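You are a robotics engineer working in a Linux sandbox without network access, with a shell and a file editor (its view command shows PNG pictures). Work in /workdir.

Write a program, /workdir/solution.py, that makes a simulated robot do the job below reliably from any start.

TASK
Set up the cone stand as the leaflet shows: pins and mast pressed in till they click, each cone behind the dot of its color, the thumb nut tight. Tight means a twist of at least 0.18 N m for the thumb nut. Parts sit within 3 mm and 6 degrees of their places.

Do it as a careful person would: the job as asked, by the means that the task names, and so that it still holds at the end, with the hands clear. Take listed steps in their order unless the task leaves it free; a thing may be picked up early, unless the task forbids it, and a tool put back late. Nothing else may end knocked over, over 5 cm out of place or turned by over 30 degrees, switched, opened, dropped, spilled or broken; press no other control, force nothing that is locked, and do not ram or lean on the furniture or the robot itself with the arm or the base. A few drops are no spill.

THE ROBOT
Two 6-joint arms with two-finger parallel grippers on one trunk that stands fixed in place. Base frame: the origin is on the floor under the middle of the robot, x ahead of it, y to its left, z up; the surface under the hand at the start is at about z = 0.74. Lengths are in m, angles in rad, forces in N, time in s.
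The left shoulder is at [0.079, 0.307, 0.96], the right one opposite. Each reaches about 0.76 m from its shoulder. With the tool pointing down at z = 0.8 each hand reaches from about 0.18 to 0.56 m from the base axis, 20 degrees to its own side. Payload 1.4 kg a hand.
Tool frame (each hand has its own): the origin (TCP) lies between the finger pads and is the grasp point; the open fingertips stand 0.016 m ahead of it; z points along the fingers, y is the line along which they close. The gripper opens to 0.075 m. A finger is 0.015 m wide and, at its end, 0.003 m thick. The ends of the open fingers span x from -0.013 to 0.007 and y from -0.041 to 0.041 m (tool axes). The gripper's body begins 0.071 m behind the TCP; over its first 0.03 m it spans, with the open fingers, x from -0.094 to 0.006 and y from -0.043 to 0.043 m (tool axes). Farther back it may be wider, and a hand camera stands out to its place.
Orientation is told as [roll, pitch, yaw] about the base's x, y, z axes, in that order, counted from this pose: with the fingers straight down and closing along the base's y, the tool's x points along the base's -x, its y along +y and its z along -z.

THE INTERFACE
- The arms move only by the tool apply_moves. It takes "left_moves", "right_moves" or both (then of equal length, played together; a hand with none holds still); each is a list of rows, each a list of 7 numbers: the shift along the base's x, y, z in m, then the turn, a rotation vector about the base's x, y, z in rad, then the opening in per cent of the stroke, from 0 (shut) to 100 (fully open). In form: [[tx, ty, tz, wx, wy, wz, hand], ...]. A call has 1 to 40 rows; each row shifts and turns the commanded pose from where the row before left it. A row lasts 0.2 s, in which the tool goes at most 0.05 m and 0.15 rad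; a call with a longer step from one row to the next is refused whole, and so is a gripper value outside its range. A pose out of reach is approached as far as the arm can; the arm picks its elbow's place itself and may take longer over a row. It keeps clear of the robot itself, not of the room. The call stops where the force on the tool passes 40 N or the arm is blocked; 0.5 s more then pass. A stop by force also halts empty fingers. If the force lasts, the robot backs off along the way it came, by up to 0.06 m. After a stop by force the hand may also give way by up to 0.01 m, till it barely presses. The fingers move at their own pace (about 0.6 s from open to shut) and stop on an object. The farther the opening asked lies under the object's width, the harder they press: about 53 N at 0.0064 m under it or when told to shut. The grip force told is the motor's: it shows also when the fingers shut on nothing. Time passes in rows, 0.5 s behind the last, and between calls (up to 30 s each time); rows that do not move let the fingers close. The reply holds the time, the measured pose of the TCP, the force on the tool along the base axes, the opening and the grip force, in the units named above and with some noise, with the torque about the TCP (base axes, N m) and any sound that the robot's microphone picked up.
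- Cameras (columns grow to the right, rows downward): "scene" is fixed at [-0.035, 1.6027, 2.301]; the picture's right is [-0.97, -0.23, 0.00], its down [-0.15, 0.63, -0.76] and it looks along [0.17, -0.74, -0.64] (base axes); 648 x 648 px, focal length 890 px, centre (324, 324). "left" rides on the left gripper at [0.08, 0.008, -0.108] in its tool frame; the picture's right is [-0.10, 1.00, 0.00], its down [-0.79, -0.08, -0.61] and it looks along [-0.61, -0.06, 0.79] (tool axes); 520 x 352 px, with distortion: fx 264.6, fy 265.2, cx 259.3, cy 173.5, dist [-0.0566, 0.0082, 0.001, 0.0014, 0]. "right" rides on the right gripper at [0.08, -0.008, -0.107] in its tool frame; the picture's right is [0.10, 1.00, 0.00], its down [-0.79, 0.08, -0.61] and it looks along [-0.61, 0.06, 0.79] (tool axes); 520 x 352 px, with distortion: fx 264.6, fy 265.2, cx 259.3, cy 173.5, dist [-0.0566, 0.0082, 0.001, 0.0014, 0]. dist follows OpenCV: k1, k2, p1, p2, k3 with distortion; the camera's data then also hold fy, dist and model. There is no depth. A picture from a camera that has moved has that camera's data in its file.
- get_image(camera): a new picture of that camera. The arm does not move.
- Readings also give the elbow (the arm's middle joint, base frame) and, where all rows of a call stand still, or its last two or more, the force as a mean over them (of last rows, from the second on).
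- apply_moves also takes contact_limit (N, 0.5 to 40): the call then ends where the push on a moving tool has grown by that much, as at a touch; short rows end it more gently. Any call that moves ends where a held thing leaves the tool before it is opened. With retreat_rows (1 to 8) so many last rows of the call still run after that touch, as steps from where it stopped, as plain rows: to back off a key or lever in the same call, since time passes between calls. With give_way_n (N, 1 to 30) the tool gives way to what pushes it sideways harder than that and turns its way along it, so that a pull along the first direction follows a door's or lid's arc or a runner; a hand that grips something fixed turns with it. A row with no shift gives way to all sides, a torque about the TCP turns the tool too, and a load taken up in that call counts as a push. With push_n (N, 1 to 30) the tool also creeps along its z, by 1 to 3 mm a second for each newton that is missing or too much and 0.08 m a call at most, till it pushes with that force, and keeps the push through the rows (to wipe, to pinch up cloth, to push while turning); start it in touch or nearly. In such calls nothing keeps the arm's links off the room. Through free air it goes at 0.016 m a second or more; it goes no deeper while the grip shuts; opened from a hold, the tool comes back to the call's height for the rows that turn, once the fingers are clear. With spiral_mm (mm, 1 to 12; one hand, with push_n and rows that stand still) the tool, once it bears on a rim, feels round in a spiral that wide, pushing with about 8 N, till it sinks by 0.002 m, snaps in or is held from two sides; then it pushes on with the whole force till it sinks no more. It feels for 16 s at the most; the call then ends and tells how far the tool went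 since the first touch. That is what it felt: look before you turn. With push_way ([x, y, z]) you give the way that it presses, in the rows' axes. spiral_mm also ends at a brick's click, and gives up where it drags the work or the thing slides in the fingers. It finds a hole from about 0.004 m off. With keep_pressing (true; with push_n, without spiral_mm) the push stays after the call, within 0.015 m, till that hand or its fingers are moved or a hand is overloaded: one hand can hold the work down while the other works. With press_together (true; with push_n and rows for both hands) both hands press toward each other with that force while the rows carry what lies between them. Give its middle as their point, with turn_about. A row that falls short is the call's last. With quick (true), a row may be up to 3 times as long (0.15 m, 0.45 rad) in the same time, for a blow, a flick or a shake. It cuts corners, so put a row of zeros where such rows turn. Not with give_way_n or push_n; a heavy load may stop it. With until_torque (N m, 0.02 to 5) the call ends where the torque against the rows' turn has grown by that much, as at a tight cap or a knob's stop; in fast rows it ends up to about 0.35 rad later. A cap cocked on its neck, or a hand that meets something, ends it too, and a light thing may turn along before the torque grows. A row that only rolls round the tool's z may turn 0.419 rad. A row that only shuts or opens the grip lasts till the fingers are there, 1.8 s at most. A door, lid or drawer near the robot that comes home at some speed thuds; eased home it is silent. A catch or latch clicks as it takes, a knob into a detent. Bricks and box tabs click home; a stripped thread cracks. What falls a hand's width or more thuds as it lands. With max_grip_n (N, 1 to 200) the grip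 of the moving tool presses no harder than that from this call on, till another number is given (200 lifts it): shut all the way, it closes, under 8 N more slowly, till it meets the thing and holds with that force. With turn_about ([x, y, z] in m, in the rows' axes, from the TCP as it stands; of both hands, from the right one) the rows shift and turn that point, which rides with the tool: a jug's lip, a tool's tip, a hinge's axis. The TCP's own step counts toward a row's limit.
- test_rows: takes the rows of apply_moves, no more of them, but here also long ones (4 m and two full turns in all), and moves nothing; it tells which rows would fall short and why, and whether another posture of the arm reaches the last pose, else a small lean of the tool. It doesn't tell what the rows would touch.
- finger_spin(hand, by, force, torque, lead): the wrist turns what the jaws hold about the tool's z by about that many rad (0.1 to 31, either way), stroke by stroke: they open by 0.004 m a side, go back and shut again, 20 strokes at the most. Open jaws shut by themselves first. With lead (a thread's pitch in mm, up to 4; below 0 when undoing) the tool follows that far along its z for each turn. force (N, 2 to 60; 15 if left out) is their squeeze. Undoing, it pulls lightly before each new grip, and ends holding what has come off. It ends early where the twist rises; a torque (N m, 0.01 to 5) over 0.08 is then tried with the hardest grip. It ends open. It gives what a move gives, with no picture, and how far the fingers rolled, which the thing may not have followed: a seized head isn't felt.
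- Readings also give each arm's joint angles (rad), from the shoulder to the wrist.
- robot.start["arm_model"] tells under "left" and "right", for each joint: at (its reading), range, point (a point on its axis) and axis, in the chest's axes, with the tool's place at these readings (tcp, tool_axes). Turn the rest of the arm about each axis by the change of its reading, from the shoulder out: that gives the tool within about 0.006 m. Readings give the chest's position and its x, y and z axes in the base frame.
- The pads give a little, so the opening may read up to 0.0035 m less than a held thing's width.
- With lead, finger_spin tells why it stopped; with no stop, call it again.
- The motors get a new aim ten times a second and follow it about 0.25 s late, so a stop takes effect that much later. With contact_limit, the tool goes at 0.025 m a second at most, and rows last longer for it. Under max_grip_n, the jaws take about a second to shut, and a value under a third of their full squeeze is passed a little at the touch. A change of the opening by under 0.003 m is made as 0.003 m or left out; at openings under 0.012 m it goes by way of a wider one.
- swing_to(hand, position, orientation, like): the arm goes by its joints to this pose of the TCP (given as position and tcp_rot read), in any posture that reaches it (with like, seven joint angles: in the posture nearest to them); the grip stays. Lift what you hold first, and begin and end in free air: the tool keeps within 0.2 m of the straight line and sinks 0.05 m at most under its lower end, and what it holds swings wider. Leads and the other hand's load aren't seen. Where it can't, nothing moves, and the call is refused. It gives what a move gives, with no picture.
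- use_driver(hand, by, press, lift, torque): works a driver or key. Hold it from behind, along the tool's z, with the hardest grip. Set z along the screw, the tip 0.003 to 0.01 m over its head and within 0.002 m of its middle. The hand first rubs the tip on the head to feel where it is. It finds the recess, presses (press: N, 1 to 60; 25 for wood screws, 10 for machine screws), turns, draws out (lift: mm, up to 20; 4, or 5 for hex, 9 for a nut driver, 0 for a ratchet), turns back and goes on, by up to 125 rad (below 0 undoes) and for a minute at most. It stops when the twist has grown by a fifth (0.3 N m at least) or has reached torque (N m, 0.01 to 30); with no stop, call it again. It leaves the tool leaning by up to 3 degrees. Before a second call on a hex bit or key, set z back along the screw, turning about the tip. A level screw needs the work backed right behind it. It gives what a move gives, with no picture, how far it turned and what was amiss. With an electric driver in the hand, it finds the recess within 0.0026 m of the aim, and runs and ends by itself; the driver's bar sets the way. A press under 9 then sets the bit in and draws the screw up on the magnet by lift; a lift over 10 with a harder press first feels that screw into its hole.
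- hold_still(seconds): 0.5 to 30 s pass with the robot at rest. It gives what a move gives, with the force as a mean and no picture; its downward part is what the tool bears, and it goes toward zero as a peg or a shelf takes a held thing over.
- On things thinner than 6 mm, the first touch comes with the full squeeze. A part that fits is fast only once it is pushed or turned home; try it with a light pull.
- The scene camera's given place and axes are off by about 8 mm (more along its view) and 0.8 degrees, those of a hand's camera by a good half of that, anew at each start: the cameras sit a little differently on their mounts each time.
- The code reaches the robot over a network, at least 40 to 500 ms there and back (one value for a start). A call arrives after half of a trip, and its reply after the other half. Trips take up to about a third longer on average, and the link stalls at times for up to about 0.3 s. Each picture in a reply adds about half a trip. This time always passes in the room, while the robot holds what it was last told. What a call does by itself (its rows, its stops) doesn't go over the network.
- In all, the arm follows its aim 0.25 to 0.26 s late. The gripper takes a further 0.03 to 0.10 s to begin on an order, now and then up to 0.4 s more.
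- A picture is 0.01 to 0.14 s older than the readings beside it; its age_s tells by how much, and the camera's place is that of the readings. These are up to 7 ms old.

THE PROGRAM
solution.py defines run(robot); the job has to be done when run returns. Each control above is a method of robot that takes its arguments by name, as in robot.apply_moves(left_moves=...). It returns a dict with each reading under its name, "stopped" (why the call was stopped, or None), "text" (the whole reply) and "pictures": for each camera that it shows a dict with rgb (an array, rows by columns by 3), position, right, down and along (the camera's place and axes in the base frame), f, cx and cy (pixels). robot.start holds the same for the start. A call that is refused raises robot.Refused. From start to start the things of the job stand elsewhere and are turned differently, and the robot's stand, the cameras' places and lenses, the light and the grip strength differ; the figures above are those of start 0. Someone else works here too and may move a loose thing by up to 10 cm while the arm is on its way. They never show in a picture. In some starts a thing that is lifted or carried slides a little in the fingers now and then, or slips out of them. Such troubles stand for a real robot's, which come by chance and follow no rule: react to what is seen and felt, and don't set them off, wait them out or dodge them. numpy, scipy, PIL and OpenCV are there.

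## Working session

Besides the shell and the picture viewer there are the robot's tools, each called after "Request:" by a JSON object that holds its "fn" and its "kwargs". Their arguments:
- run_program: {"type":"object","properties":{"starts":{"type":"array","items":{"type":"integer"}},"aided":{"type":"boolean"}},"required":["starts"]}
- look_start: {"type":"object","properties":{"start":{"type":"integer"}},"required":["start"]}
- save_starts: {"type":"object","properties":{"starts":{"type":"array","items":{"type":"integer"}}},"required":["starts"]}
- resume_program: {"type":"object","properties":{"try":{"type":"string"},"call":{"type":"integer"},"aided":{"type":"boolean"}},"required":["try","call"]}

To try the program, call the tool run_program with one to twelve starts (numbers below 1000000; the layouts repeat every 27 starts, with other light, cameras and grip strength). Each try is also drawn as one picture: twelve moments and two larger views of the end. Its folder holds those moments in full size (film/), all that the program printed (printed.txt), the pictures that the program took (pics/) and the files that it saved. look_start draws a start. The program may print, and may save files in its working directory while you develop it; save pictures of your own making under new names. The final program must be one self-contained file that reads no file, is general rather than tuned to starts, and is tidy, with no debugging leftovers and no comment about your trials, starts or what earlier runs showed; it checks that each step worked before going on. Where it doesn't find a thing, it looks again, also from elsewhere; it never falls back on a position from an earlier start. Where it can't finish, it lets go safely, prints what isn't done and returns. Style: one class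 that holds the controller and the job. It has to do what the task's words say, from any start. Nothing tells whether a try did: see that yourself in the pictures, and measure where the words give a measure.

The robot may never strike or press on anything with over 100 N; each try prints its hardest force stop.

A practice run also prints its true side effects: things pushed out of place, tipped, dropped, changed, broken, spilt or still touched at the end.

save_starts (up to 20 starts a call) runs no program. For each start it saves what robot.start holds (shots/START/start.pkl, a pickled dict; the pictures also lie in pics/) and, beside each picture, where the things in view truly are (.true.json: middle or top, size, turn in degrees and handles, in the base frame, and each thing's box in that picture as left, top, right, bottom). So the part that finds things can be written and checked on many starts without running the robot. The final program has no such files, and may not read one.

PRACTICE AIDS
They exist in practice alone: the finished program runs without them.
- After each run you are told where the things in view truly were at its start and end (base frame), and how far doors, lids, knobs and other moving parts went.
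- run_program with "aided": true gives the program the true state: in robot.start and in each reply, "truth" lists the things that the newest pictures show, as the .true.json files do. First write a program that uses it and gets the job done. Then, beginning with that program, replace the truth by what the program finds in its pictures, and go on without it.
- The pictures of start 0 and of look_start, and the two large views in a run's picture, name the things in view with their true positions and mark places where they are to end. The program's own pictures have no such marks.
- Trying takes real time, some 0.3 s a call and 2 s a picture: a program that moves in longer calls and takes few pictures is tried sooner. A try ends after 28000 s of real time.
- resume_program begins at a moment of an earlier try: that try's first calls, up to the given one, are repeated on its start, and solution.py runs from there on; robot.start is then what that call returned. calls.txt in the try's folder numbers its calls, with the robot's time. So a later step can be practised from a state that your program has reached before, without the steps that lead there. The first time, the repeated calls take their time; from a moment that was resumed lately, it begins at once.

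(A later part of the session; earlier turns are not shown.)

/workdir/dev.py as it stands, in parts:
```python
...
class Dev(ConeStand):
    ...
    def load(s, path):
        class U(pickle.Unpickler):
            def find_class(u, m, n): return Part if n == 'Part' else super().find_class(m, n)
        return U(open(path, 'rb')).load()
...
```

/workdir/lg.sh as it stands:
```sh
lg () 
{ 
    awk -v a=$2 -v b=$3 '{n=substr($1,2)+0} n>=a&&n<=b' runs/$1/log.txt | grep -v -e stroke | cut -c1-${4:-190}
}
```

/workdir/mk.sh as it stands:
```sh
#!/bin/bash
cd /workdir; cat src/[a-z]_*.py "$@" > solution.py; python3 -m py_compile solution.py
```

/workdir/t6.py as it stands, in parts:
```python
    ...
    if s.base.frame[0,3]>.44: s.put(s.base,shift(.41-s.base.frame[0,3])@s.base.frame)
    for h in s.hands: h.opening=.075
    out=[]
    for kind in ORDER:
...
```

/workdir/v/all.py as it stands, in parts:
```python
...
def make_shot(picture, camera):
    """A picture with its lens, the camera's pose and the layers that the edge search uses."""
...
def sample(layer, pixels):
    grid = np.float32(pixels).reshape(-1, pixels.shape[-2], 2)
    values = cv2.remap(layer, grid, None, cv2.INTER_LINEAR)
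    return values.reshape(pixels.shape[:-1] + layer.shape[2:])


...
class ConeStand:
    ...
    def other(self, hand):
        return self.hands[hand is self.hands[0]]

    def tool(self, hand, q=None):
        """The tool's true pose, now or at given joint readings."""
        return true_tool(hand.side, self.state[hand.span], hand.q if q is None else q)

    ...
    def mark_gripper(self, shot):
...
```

```bash
cd /workdir && python3 - <<'E'
s=open('t6.py').read()
s=s.replace("    for h in s.hands: h.opening=.075\n","""    s.open_to=lambda *a:None
    for h in s.hands:
        h.opening=.075
        h.sample=make_shot(s.robot.start['pictures'][h.name],s.tool(h)@h.mount);h.sample.hand=h;h.sample.q=h.q;h.sample.opening=.075;o=s.other(h);h.sample.other=(o,o.q,.075);s.mark_gripper(h.sample)
""")
open('t6.py','w').write(s)
E
timeout 500 python3 t6.py "[0,16]" 2>&1 | tail -5
```

```text
0 pl own 17/50/43 32/-58/25 0.6s; pl own 17/50/43 32/-107/25 0.7s; pl own 17/50/43 32/-114/25 0.6s; pr own 15/-19/36 32/116/25 0.3s; hl own 11/36/24 32/-27/25 0.6s; hl own 11/21/24 32/-44/25 0.5s; hr own 11/-50/17 32/112/25 0.4s; hr own 11/-20/26 32/46/25 0.3s; cr own 13/-51/40 32/80/25 0.6s; cr own 13/-80/40 32/26/25 0.4s; cr own 13/-81/40 32/32/25 0.4s; cr own 13/-81/40 32/46/25 0.3s; ml own 19/5/46 32/-99/25 38/-59/33 0.7s; br own 13/-94/22 30/94/16 30/34/16 0.3s; nl own 14/49/14 25/-89/14 0.4s;
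16 pl own 16/49/44 32/-50/25 0.7s; pl own 16/49/44 32/-48/25 0.7s; pl own 16/34/44 32/-115/25 0.6s; pl own 16/34/44 32/-110/25 0.4s; hl own 13/4/-0 32/-68/25 0.5s; hl own 12/49/15 32/-35/25 0.4s; hr own 11/-20/25 32/48/25 0.3s; hl own 11/20/24 32/-50/25 0.3s; cr own 13/-49/24 32/77/25 0.6s; cr own 13/-64/31 32/25/25 0.6s; cr own 13/-79/39 32/32/25 0.5s; cr own 13/-79/39 32/38/25 0.4s; ml own 21/4/57 32/-97/25 38/-67/33 0.4s; bl own 14/93/5 29/-77/24 30/-7/16 0.3s; nl own 14/34/23 30/-87/16 0.2s;
```

```bash
cd /workdir && cat > x5.py <<'E'
ORDER = ('mast', 'bar', 'nut'); LIMIT = 900; MAX_TROUBLES = 3
E
./mk.sh dev.py x5.py && python3 - <<'E'
import json
for t in json.load(open('shots/3/pics/000_scene.true.json'))['things']: print(t['name'],t['centre'],t['size'],t.get('yaw'),t.get('tilt'))
E
sed -i 's/if os.path.exists(f.v\/sv_start{k}.pkl.): s=load_sv(k);s.spare=True/if os.path.exists(f"v\/sv_start{k}.pkl") and len(sys.argv)>2: s=load_sv(k);s.spare=True/' t4.py; (python3 t4.py "range(27)" > v/t4.txt 2>&1 &)
```

```text
cone stand base [0.406, -0.08, 0.762] [0.292, 0.132, 0.045] -90.0 0
cone holder [0.299, 0.412, 0.76] [0.053, 0.05, 0.03] 101.0 11
yellow thread cone [0.44, -0.485, 0.791] [0.055, 0.055, 0.086] 39.0 0
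cone holder [0.378, 0.391, 0.761] [0.053, 0.05, 0.03] -92.0 15
green thread cone [0.372, -0.339, 0.791] [0.055, 0.055, 0.086] -20.0 0
cone holder [0.26, 0.312, 0.763] [0.053, 0.05, 0.03] -64.0 0
red thread cone [0.35, -0.456, 0.791] [0.055, 0.055, 0.086] -90.0 0
cone holder [0.242, -0.029, 0.755] [0.053, 0.05, 0.03] -20.0 0
blue thread cone [0.461, -0.333, 0.791] [0.055, 0.055, 0.086] -23.0 0
thread guide bar [0.328, -0.249, 0.752] [0.244, 0.022, 0.016] -180.0 24
spool pin [0.41, 0.333, 0.793] [0.012, 0.012, 0.082] -99.0 0
spool pin [0.401, 0.273, 0.793] [0.012, 0.012, 0.082] -99.0 0
spool pin [0.392, 0.214, 0.793] [0.012, 0.012, 0.082] -99.0 0
spool pin [0.383, 0.155, 0.793] [0.012, 0.012, 0.082] -99.0 0
square mast [0.48, 0.261, 0.843] [0.012, 0.012, 0.19] -99.0 0
thumb nut [0.474, 0.145, 0.755] [0.026, 0.025, 0.015] 129.0 0
```

Request:
{"fn": "run_program", "kwargs": {"starts": [0,1,2,7,8,10,12,14,16,20], "aided": true}}

```text
start 0: the program ran to its end; ended at 520 s after 301 calls; force stops 0; side effects: none; picture: runs/027_start0/film.png
truly, at the start (base frame, m): cone stand base middle [0.456, -0.08, 0.762], turned -90.0 degrees; cone holder middle [0.365, 0.287, 0.763], turned -61.0 degrees; yellow thread cone middle [0.487, -0.445, 0.791], turned -176.0 degrees; cone holder middle [0.308, -0.07, 0.755], turned 138.0 degrees; green thread cone middle [0.391, -0.284, 0.791], turned -74.0 degrees; cone holder middle [0.366, 0.202, 0.763], turned 81.0 degrees; red thread cone middle [0.401, -0.452, 0.791], turned -87.0 degrees; cone holder middle [0.272, 0.222, 0.762], turned 167.0 degrees; blue thread cone middle [0.483, -0.317, 0.791], turned 115.0 degrees; thread guide bar middle [0.304, -0.442, 0.756], turned 95.0 degrees; spool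 pin middle [0.426, 0.324, 0.793], turned -86.0 degrees; spool pin middle [0.43, 0.264, 0.793], turned -86.0 degrees; spool pin middle [0.434, 0.204, 0.793], turned -86.0 degrees; spool pin middle [0.438, 0.145, 0.793], turned -86.0 degrees; square mast middle [0.509, 0.27, 0.843], turned -86.0 degrees; thumb nut middle [0.511, 0.17, 0.755], turned -86.0 degrees
truly, at the end (base frame, m): cone stand base middle [0.415, -0.082, 0.762], turned -90.0 degrees; cone holder middle [0.365, 0.287, 0.763], turned -61.0 degrees; yellow thread cone middle [0.487, -0.445, 0.791], turned -176.0 degrees; green thread cone middle [0.391, -0.284, 0.791], turned -74.0 degrees; cone holder middle [0.366, 0.202, 0.763], turned 81.0 degrees; red thread cone middle [0.401, -0.452, 0.791], turned -87.0 degrees; cone holder middle [0.271, 0.222, 0.762], turned 170.0 degrees; blue thread cone middle [0.483, -0.317, 0.791], turned 115.0 degrees; thread guide bar middle [0.458, -0.083, 0.931], turned -96.0 degrees; spool pin middle [0.426, 0.324, 0.793], turned -86.0 degrees; spool pin middle [0.43, 0.264, 0.793], turned -86.0 degrees; spool pin middle [0.434, 0.204, 0.793], turned -86.0 degrees; spool pin middle [0.438, 0.145, 0.793], turned -86.0 degrees; square mast middle [0.458, -0.083, 0.856], turned -92.0 degrees; thumb nut middle [0.458, -0.083, 0.95], turned -77.0 degrees; cone stand thread parts board middle [0.413, -0.391, 0.744], turned -87.0 degrees
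The cone stand is set up.

start 1: the program ran to its end; ended at 501 s after 256 calls; force stops 0; side effects: none; picture: runs/027_start1/film.png
truly, at the start (base frame, m): cone stand base middle [0.493, -0.142, 0.762], turned -87.0 degrees; cone holder middle [0.348, 0.267, 0.763], turned 160.0 degrees; yellow thread cone middle [0.57, -0.498, 0.791], turned 94.0 degrees; cone holder middle [0.628, 0.099, 0.759], turned -57.0 degrees; green thread cone middle [0.464, -0.377, 0.791], turned -89.0 degrees; cone holder middle [0.447, 0.268, 0.763], turned -83.0 degrees; red thread cone middle [0.455, -0.512, 0.791], turned -89.0 degrees; cone holder middle [0.358, 0.037, 0.761], turned -32.0 degrees; blue thread cone middle [0.546, -0.377, 0.791], turned -3.0 degrees; thread guide bar middle [0.37, -0.453, 0.756], turned -89.0 degrees; spool pin middle [0.499, 0.268, 0.793], turned -92.0 degrees; spool pin middle [0.497, 0.208, 0.793], turned -92.0 degrees; spool pin middle [0.494, 0.148, 0.793], turned -92.0 degrees; spool pin middle [0.492, 0.088, 0.793], turned -92.0 degrees; square mast middle [0.577, 0.205, 0.843], turned -92.0 degrees; thumb nut middle [0.568, 0.105, 0.755], turned -92.0 degrees
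truly, at the end (base frame, m): cone stand base middle [0.418, -0.144, 0.762], turned -86.0 degrees; cone holder middle [0.317, 0.242, 0.755], turned -173.0 degrees; yellow thread cone middle [0.57, -0.498, 0.791], turned 94.0 degrees; cone holder middle [0.631, 0.095, 0.755], turned -49.0 degrees; green thread cone middle [0.464, -0.377, 0.791], turned -89.0 degrees; cone holder middle [0.472, 0.239, 0.763], turned -100.0 degrees; red thread cone middle [0.455, -0.512, 0.791], turned -89.0 degrees; cone holder middle [0.342, 0.065, 0.763], turned -49.0 degrees; blue thread cone middle [0.546, -0.377, 0.791], turned -3.0 degrees; thread guide bar middle [0.461, -0.142, 0.931], turned 94.0 degrees; spool pin middle [0.522, 0.226, 0.793], turned -95.0 degrees; spool pin middle [0.505, 0.168, 0.793], turned -104.0 degrees; spool pin middle [0.488, 0.111, 0.793], turned -107.0 degrees; spool pin middle [0.471, 0.053, 0.793], turned -106.0 degrees; square mast middle [0.46, -0.142, 0.856], turned 94.0 degrees; thumb nut middle [0.547, 0.051, 0.755], turned -107.0 degrees
Trouble: a pose is out of the left arm's reach.
Trouble: the rack has been moved.

start 2: the program ran to its end; ended at 622 s after 303 calls; force stops 0; side effects: none; picture: runs/027_start2/film.png
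truly, at the start (base frame, m): cone stand base middle [0.432, 0.064, 0.762], turned -84.0 degrees; cone holder middle [0.332, 0.592, 0.755], turned 135.0 degrees; yellow thread cone middle [0.521, -0.329, 0.791], turned -73.0 degrees; cone holder middle [0.467, 0.538, 0.76], turned -71.0 degrees; green thread cone middle [0.411, -0.17, 0.791], turned -90.0 degrees; cone holder middle [0.286, 0.162, 0.755], turned -144.0 degrees; red thread cone middle [0.401, -0.305, 0.791], turned -90.0 degrees; cone holder middle [0.375, 0.323, 0.763], turned -14.0 degrees; blue thread cone middle [0.489, -0.147, 0.791], turned -118.0 degrees; thread guide bar middle [0.275, -0.132, 0.755], turned -81.0 degrees; spool pin middle [0.436, 0.475, 0.793], turned -90.0 degrees; spool pin middle [0.436, 0.415, 0.793], turned -90.0 degrees; spool pin middle [0.436, 0.355, 0.793], turned -90.0 degrees; spool pin middle [0.436, 0.295, 0.793], turned -90.0 degrees; square mast middle [0.516, 0.415, 0.843], turned -90.0 degrees; thumb nut middle [0.511, 0.315, 0.755], turned -90.0 degrees
truly, at the end (base frame, m): cone stand base middle [0.433, 0.065, 0.762], turned -83.0 degrees; cone holder middle [0.332, 0.592, 0.755], turned 135.0 degrees; yellow thread cone middle [0.521, -0.329, 0.791], turned -73.0 degrees; cone holder middle [0.467, 0.538, 0.76], turned -71.0 degrees; green thread cone middle [0.411, -0.17, 0.791], turned -90.0 degrees; cone holder middle [0.286, 0.162, 0.755], turned -144.0 degrees; red thread cone middle [0.401, -0.305, 0.791], turned -90.0 degrees; cone holder middle [0.375, 0.323, 0.763], turned -14.0 degrees; blue thread cone middle [0.489, -0.147, 0.791], turned -118.0 degrees; thread guide bar middle [0.475, 0.07, 0.931], turned -80.0 degrees; spool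 pin middle [0.436, 0.475, 0.793], turned -90.0 degrees; spool pin middle [0.436, 0.415, 0.793], turned -90.0 degrees; spool pin middle [0.436, 0.355, 0.793], turned -90.0 degrees; spool pin middle [0.436, 0.295, 0.793], turned -90.0 degrees; square mast middle [0.475, 0.07, 0.856], turned -83.0 degrees; thumb nut middle [0.475, 0.07, 0.947], turned -137.0 degrees
The cone stand is set up.

start 7: the program ran to its end; ended at 654 s after 347 calls; force stops 0; side effects: none; picture: runs/027_start7/film.png
truly, at the start (base frame, m): cone stand base middle [0.456, -0.13, 0.762], turned -90.0 degrees; cone holder middle [0.325, 0.361, 0.755], turned -109.0 degrees; yellow thread cone middle [0.482, -0.488, 0.791], turned -174.0 degrees; cone holder middle [0.481, 0.42, 0.755], turned 42.0 degrees; green thread cone middle [0.421, -0.363, 0.791], turned -95.0 degrees; cone holder middle [0.303, -0.203, 0.755], turned -109.0 degrees; red thread cone middle [0.4, -0.497, 0.791], turned -95.0 degrees; cone holder middle [0.293, 0.061, 0.763], turned 45.0 degrees; blue thread cone middle [0.514, -0.339, 0.791], turned -38.0 degrees; thread guide bar middle [0.309, -0.442, 0.756], turned 83.0 degrees; spool pin middle [0.436, 0.275, 0.793], turned -90.0 degrees; spool pin middle [0.436, 0.215, 0.793], turned -90.0 degrees; spool pin middle [0.436, 0.155, 0.793], turned -90.0 degrees; spool pin middle [0.436, 0.095, 0.793], turned -90.0 degrees; square mast middle [0.516, 0.215, 0.843], turned -90.0 degrees; thumb nut middle [0.501, 0.124, 0.755], turned -172.0 degrees
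truly, at the end (base frame, m): cone stand base middle [0.418, -0.132, 0.762], turned -89.0 degrees; cone holder middle [0.325, 0.361, 0.755], turned -109.0 degrees; yellow thread cone middle [0.482, -0.488, 0.791], turned -174.0 degrees; cone holder middle [0.481, 0.42, 0.755], turned 42.0 degrees; green thread cone middle [0.421, -0.363, 0.791], turned -95.0 degrees; cone holder middle [0.303, -0.203, 0.755], turned -109.0 degrees; red thread cone middle [0.4, -0.497, 0.791], turned -95.0 degrees; cone holder middle [0.293, 0.061, 0.763], turned 45.0 degrees; blue thread cone middle [0.514, -0.339, 0.791], turned -38.0 degrees; thread guide bar middle [0.461, -0.132, 0.931], turned -87.0 degrees; spool pin middle [0.436, 0.275, 0.793], turned -90.0 degrees; spool pin middle [0.436, 0.215, 0.793], turned -90.0 degrees; spool pin middle [0.436, 0.155, 0.793], turned -90.0 degrees; spool pin middle [0.436, 0.095, 0.793], turned -90.0 degrees; square mast middle [0.461, -0.132, 0.856], turned -178.0 degrees; cone stand pin parts board middle [0.416, 0.185, 0.759], turned -90.0 degrees
Trouble: the nut is not where it was.
Trouble: the nut is not where it was.

start 8: the program ran to its end; ended at 904 s after 439 calls; force stops 0; side effects: none; picture: runs/027_start8/film.png
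truly, at the start (base frame, m): cone stand base middle [0.453, 0.02, 0.762], turned -96.0 degrees; cone holder middle [0.239, 0.456, 0.755], turned -132.0 degrees; yellow thread cone middle [0.55, -0.351, 0.791], turned 128.0 degrees; cone holder middle [0.345, 0.546, 0.755], turned -70.0 degrees; green thread cone middle [0.443, -0.219, 0.791], turned -87.0 degrees; cone holder middle [0.595, 0.255, 0.755], turned -62.0 degrees; red thread cone middle [0.44, -0.355, 0.791], turned -87.0 degrees; cone holder middle [0.329, 0.344, 0.763], turned 109.0 degrees; blue thread cone middle [0.534, -0.183, 0.791], turned -171.0 degrees; thread guide bar middle [0.327, -0.308, 0.756], turned 110.0 degrees; spool pin middle [0.436, 0.425, 0.793], turned -90.0 degrees; spool pin middle [0.436, 0.365, 0.793], turned -90.0 degrees; spool pin middle [0.436, 0.305, 0.793], turned -90.0 degrees; spool pin middle [0.436, 0.245, 0.793], turned -90.0 degrees; square mast middle [0.516, 0.365, 0.843], turned -90.0 degrees; thumb nut middle [0.511, 0.265, 0.755], turned -90.0 degrees
truly, at the end (base frame, m): cone stand base middle [0.413, 0.024, 0.762], turned -96.0 degrees; yellow thread cone middle [0.55, -0.351, 0.791], turned 128.0 degrees; green thread cone middle [0.443, -0.219, 0.791], turned -87.0 degrees; cone holder middle [0.595, 0.255, 0.755], turned -62.0 degrees; red thread cone middle [0.44, -0.355, 0.791], turned -87.0 degrees; cone holder middle [0.329, 0.344, 0.763], turned 109.0 degrees; blue thread cone middle [0.534, -0.183, 0.791], turned -171.0 degrees; thread guide bar middle [0.455, 0.019, 0.931], turned -93.0 degrees; spool pin middle [0.436, 0.425, 0.793], turned -90.0 degrees; spool pin middle [0.436, 0.365, 0.793], turned -90.0 degrees; spool pin middle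 [0.436, 0.305, 0.793], turned -90.0 degrees; spool pin middle [0.436, 0.245, 0.793], turned -90.0 degrees; square mast middle [0.455, 0.019, 0.856], turned -97.0 degrees; thumb nut middle [0.455, 0.019, 0.948], turned -5.0 degrees; leaflet middle [0.717, -0.013, 0.873], turned -89.0 degrees; cone stand thread parts board middle [0.452, -0.294, 0.744], turned -87.0 degrees
Trouble: a pose is out of the right arm's reach.

start 10: the program ran to its end; ended at 202 s after 96 calls; force stops 0; side effects: cs mast is still touched; picture: runs/027_start10/film.png
truly, at the start (base frame, m): cone stand base middle [0.414, 0.006, 0.762], turned -89.0 degrees; cone holder middle [0.236, 0.521, 0.755], turned 116.0 degrees; yellow thread cone middle [0.454, -0.371, 0.791], turned -91.0 degrees; cone holder middle [0.23, 0.077, 0.755], turned 36.0 degrees; green thread cone middle [0.348, -0.215, 0.791], turned 114.0 degrees; cone holder middle [0.281, 0.219, 0.763], turned -179.0 degrees; red thread cone middle [0.354, -0.359, 0.791], turned -91.0 degrees; cone holder middle [0.358, 0.541, 0.755], turned 16.0 degrees; blue thread cone middle [0.479, -0.205, 0.791], turned 26.0 degrees; thread guide bar middle [0.234, -0.098, 0.753], turned 106.0 degrees; spool pin middle [0.402, 0.416, 0.793], turned -89.0 degrees; spool pin middle [0.403, 0.356, 0.793], turned -89.0 degrees; spool pin middle [0.404, 0.296, 0.793], turned -89.0 degrees; spool pin middle [0.405, 0.236, 0.793], turned -89.0 degrees; square mast middle [0.483, 0.358, 0.843], turned -89.0 degrees; thumb nut middle [0.48, 0.258, 0.755], turned -89.0 degrees
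truly, at the end (base frame, m): cone stand base middle [0.414, 0.006, 0.762], turned -89.0 degrees; cone holder middle [0.236, 0.521, 0.755], turned 116.0 degrees; yellow thread cone middle [0.454, -0.371, 0.791], turned -91.0 degrees; cone holder middle [0.23, 0.077, 0.755], turned 36.0 degrees; green thread cone middle [0.348, -0.215, 0.791], turned 114.0 degrees; cone holder middle [0.281, 0.219, 0.763], turned -179.0 degrees; red thread cone middle [0.354, -0.359, 0.791], turned -91.0 degrees; cone holder middle [0.358, 0.541, 0.755], turned 16.0 degrees; blue thread cone middle [0.479, -0.205, 0.791], turned 26.0 degrees; thread guide bar middle [0.234, -0.098, 0.753], turned 106.0 degrees; spool pin middle [0.402, 0.416, 0.793], turned -89.0 degrees; square mast middle [0.449, 0.008, 0.914], turned -91.0 degrees; thumb nut middle [0.48, 0.258, 0.755], turned -89.0 degrees; leaflet middle [0.682, 0.058, 0.873], turned -91.0 degrees; cone stand thread parts board middle [0.37, -0.3, 0.744], turned -91.0 degrees; cone stand pin parts board middle [0.384, 0.326, 0.759], turned -89.0 degrees
Trouble: no clear path for the right arm.
Trouble: no clear path for the right arm.

start 12: the program ran to its end; ended at 707 s after 339 calls; force stops 1, the hardest at 44 N; side effects: cs holder2 on the floor; cs left is still touched; picture: runs/027_start12/film.png
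truly, at the start (base frame, m): cone stand base middle [0.496, 0.02, 0.762], turned -86.0 degrees; cone holder middle [0.518, 0.553, 0.755], turned -132.0 degrees; yellow thread cone middle [0.561, -0.362, 0.791], turned -89.0 degrees; cone holder middle [0.353, 0.477, 0.76], turned 46.0 degrees; green thread cone middle [0.469, -0.218, 0.791], turned -89.0 degrees; cone holder middle [0.35, 0.081, 0.755], turned -163.0 degrees; red thread cone middle [0.461, -0.353, 0.791], turned -89.0 degrees; cone holder middle [0.592, 0.429, 0.763], turned 11.0 degrees; blue thread cone middle [0.575, -0.222, 0.791], turned -92.0 degrees; thread guide bar middle [0.306, -0.376, 0.748], turned -91.0 degrees; spool pin middle [0.495, 0.416, 0.793], turned -89.0 degrees; spool pin middle [0.496, 0.356, 0.793], turned -89.0 degrees; spool pin middle [0.496, 0.296, 0.793], turned -89.0 degrees; spool pin middle [0.497, 0.236, 0.793], turned -89.0 degrees; square mast middle [0.576, 0.357, 0.843], turned -89.0 degrees; thumb nut middle [0.572, 0.257, 0.755], turned -89.0 degrees
truly, at the end (base frame, m): cone stand base middle [0.363, -0.099, 0.762], turned -79.0 degrees; cone holder middle [0.518, 0.553, 0.755], turned -132.0 degrees; yellow thread cone middle [0.569, -0.415, 0.791], turned -79.0 degrees; green thread cone middle [0.456, -0.286, 0.791], turned -81.0 degrees; cone holder middle [0.241, 0.045, 0.037], turned -124.0 degrees; red thread cone middle [0.468, -0.42, 0.791], turned -81.0 degrees; cone holder middle [0.376, 0.166, 0.755], turned 80.0 degrees; blue thread cone middle [0.561, -0.277, 0.791], turned -83.0 degrees; thread guide bar middle [0.305, -0.376, 0.748], turned -90.0 degrees; spool pin middle [0.282, 0.398, 0.868], turned -51.0 degrees; spool pin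 middle [0.32, 0.353, 0.855], turned -20.0 degrees; spool pin middle [0.488, 0.506, 0.746], turned -95.0 degrees; spool pin middle [0.375, 0.238, 0.793], turned -160.0 degrees; square mast middle [0.405, -0.091, 0.857], turned -169.0 degrees; thumb nut middle [0.465, -0.013, 0.747], turned -21.0 degrees; cone stand pin parts board middle [0.309, 0.317, 0.822], turned -49.0 degrees
Trouble: a pose is out of the left arm's reach.
Trouble: the left arm was stopped (stopped in row 20 (left hand): the force on the tool passed its limit at 44 N (the readings are from after the stop); the commanded pose is now the measured one).

start 14: the program ran to its end; ended at 276 s after 168 calls; force stops 0; side effects: cs holder1 on the floor; picture: runs/027_start14/film.png
truly, at the start (base frame, m): cone stand base middle [0.557, -0.089, 0.762], turned -87.0 degrees; cone holder middle [0.435, 0.278, 0.763], turned -113.0 degrees; yellow thread cone middle [0.622, -0.458, 0.791], turned 79.0 degrees; cone holder middle [0.411, 0.058, 0.755], turned 44.0 degrees; green thread cone middle [0.526, -0.326, 0.791], turned -89.0 degrees; cone holder middle [0.491, 0.462, 0.755], turned 84.0 degrees; red thread cone middle [0.52, -0.461, 0.791], turned -89.0 degrees; cone holder middle [0.392, -0.111, 0.755], turned -146.0 degrees; blue thread cone middle [0.62, -0.301, 0.791], turned 125.0 degrees; thread guide bar middle [0.379, -0.337, 0.753], turned -76.0 degrees; spool pin middle [0.536, 0.325, 0.793], turned -90.0 degrees; spool pin middle [0.536, 0.265, 0.793], turned -90.0 degrees; spool pin middle [0.536, 0.205, 0.793], turned -90.0 degrees; spool pin middle [0.536, 0.145, 0.793], turned -90.0 degrees; square mast middle [0.616, 0.265, 0.843], turned -90.0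 degrees; thumb nut middle [0.595, 0.17, 0.755], turned -30.0 degrees
truly, at the end (base frame, m): cone stand base middle [0.435, -0.126, 0.762], turned -88.0 degrees; cone holder middle [0.373, 0.044, 0.755], turned 173.0 degrees; yellow thread cone middle [0.622, -0.46, 0.791], turned 79.0 degrees; green thread cone middle [0.526, -0.328, 0.791], turned -88.0 degrees; cone holder middle [0.491, 0.462, 0.755], turned 84.0 degrees; red thread cone middle [0.52, -0.464, 0.791], turned -88.0 degrees; cone holder middle [0.436, -0.319, 0.763], turned -171.0 degrees; blue thread cone middle [0.619, -0.303, 0.791], turned 125.0 degrees; thread guide bar middle [0.378, -0.341, 0.753], turned -76.0 degrees; spool pin middle [0.588, 0.254, 0.793], turned -127.0 degrees; spool pin middle [0.554, 0.204, 0.793], turned -110.0 degrees; spool pin middle [0.52, 0.154, 0.793], turned -105.0 degrees; spool pin middle [0.486, 0.105, 0.793], turned -139.0 degrees; square mast middle [0.62, 0.159, 0.843], turned -124.0 degrees; thumb nut middle [0.524, -0.013, 0.747], turned -20.0 degrees; cone stand pin parts board middle [0.521, 0.19, 0.759], turned -124.0 degrees
Trouble: the mast has left the fingers.
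Trouble: 'mast'.

start 16: the program ran to its end; ended at 903 s after 454 calls; force stops 0; side effects: cs bar is still touched; picture: runs/027_start16/film.png
truly, at the start (base frame, m): cone stand base middle [0.43, 0.013, 0.762], turned -90.0 degrees; cone holder middle [0.563, 0.183, 0.759], turned -173.0 degrees; yellow thread cone middle [0.514, -0.371, 0.791], turned -94.0 degrees; cone holder middle [0.358, 0.519, 0.755], turned -176.0 degrees; green thread cone middle [0.435, -0.22, 0.791], turned -94.0 degrees; cone holder middle [0.234, 0.082, 0.755], turned 148.0 degrees; red thread cone middle [0.415, -0.354, 0.791], turned -94.0 degrees; cone holder middle [0.62, 0.406, 0.755], turned -4.0 degrees; blue thread cone middle [0.524, -0.267, 0.791], turned 31.0 degrees; thread guide bar middle [0.261, -0.172, 0.748], turned -90.0 degrees; spool pin middle [0.436, 0.425, 0.793], turned -90.0 degrees; spool pin middle [0.436, 0.365, 0.793], turned -90.0 degrees; spool pin middle [0.436, 0.305, 0.793], turned -90.0 degrees; spool pin middle [0.436, 0.245, 0.793], turned -90.0 degrees; square mast middle [0.516, 0.365, 0.843], turned -90.0 degrees; thumb nut middle [0.511, 0.265, 0.755], turned -90.0 degrees
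truly, at the end (base frame, m): cone stand base middle [0.43, 0.013, 0.762], turned -90.0 degrees; cone holder middle [0.563, 0.183, 0.759], turned -173.0 degrees; yellow thread cone middle [0.514, -0.371, 0.791], turned -94.0 degrees; cone holder middle [0.358, 0.519, 0.755], turned -176.0 degrees; green thread cone middle [0.435, -0.22, 0.791], turned -94.0 degrees; cone holder middle [0.234, 0.082, 0.755], turned 148.0 degrees; red thread cone middle [0.415, -0.354, 0.791], turned -94.0 degrees; cone holder middle [0.62, 0.406, 0.755], turned -4.0 degrees; blue thread cone middle [0.524, -0.267, 0.791], turned 31.0 degrees; thread guide bar middle [0.473, 0.013, 0.965], turned -93.0 degrees; spool pin middle [0.435, 0.425, 0.793], turned -90.0 degrees; spool pin middle [0.436, 0.365, 0.793], turned -90.0 degrees; spool pin middle [0.436, 0.305, 0.793], turned -90.0 degrees; spool pin middle [0.436, 0.245, 0.793], turned -90.0 degrees; square mast middle [0.473, 0.013, 0.856], turned -87.0 degrees; thumb nut middle [0.511, 0.265, 0.755], turned -90.0 degrees
Trouble: the bar does not go in.

start 20: the program ran to its end; ended at 336 s after 159 calls; force stops 0; side effects: cs holder2 on the floor; cs holder3 is still touched; cs mast is still touched; picture: runs/027_start20/film.png
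truly, at the start (base frame, m): cone stand base middle [0.56, -0.027, 0.762], turned -90.0 degrees; cone holder middle [0.358, 0.296, 0.759], turned -176.0 degrees; yellow thread cone middle [0.615, -0.42, 0.791], turned -94.0 degrees; cone holder middle [0.43, 0.487, 0.755], turned -83.0 degrees; green thread cone middle [0.525, -0.232, 0.791], turned 24.0 degrees; cone holder middle [0.461, 0.18, 0.763], turned 38.0 degrees; red thread cone middle [0.516, -0.403, 0.791], turned -94.0 degrees; cone holder middle [0.38, 0.009, 0.755], turned -8.0 degrees; blue thread cone middle [0.626, -0.27, 0.791], turned -139.0 degrees; thread guide bar middle [0.449, -0.394, 0.756], turned 86.0 degrees; spool pin middle [0.536, 0.375, 0.793], turned -90.0 degrees; spool pin middle [0.536, 0.315, 0.793], turned -90.0 degrees; spool pin middle [0.536, 0.255, 0.793], turned -90.0 degrees; spool pin middle [0.536, 0.195, 0.793], turned -90.0 degrees; square mast middle [0.616, 0.315, 0.843], turned -90.0 degrees; thumb nut middle [0.602, 0.195, 0.755], turned 43.0 degrees
truly, at the end (base frame, m): cone stand base middle [0.416, -0.06, 0.762], turned -94.0 degrees; yellow thread cone middle [0.616, -0.422, 0.791], turned -93.0 degrees; cone holder middle [0.43, 0.487, 0.755], turned -83.0 degrees; green thread cone middle [0.524, -0.235, 0.791], turned 24.0 degrees; red thread cone middle [0.517, -0.406, 0.791], turned -93.0 degrees; blue thread cone middle [0.625, -0.272, 0.791], turned -139.0 degrees; thread guide bar middle [0.449, -0.397, 0.756], turned 87.0 degrees; spool pin middle [0.463, 0.354, 0.811], turned -75.0 degrees; spool pin middle [0.481, 0.296, 0.811], turned -83.0 degrees; spool pin middle [0.496, 0.238, 0.812], turned -61.0 degrees; spool pin middle [0.715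, 0.143, 0.746], turned 163.0 degrees; square mast middle [0.493, -0.072, 0.917], turned -93.0 degrees; thumb nut middle [0.568, -0.07, 0.747], turned -44.0 degrees; cone stand thread parts board middle [0.535, -0.348, 0.744], turned -93.0 degrees; leaflet middle [0.818, -0.031, 0.873], turned -93.0 degrees; cone stand pin parts board middle [0.46, 0.259, 0.782], turned -73.0 degrees
Trouble: the left arm was stopped (stopped in row 18 (left hand): the arm was blocked; the commanded pose is now the measured one).
Trouble: the mast does not show in the fingers.
```

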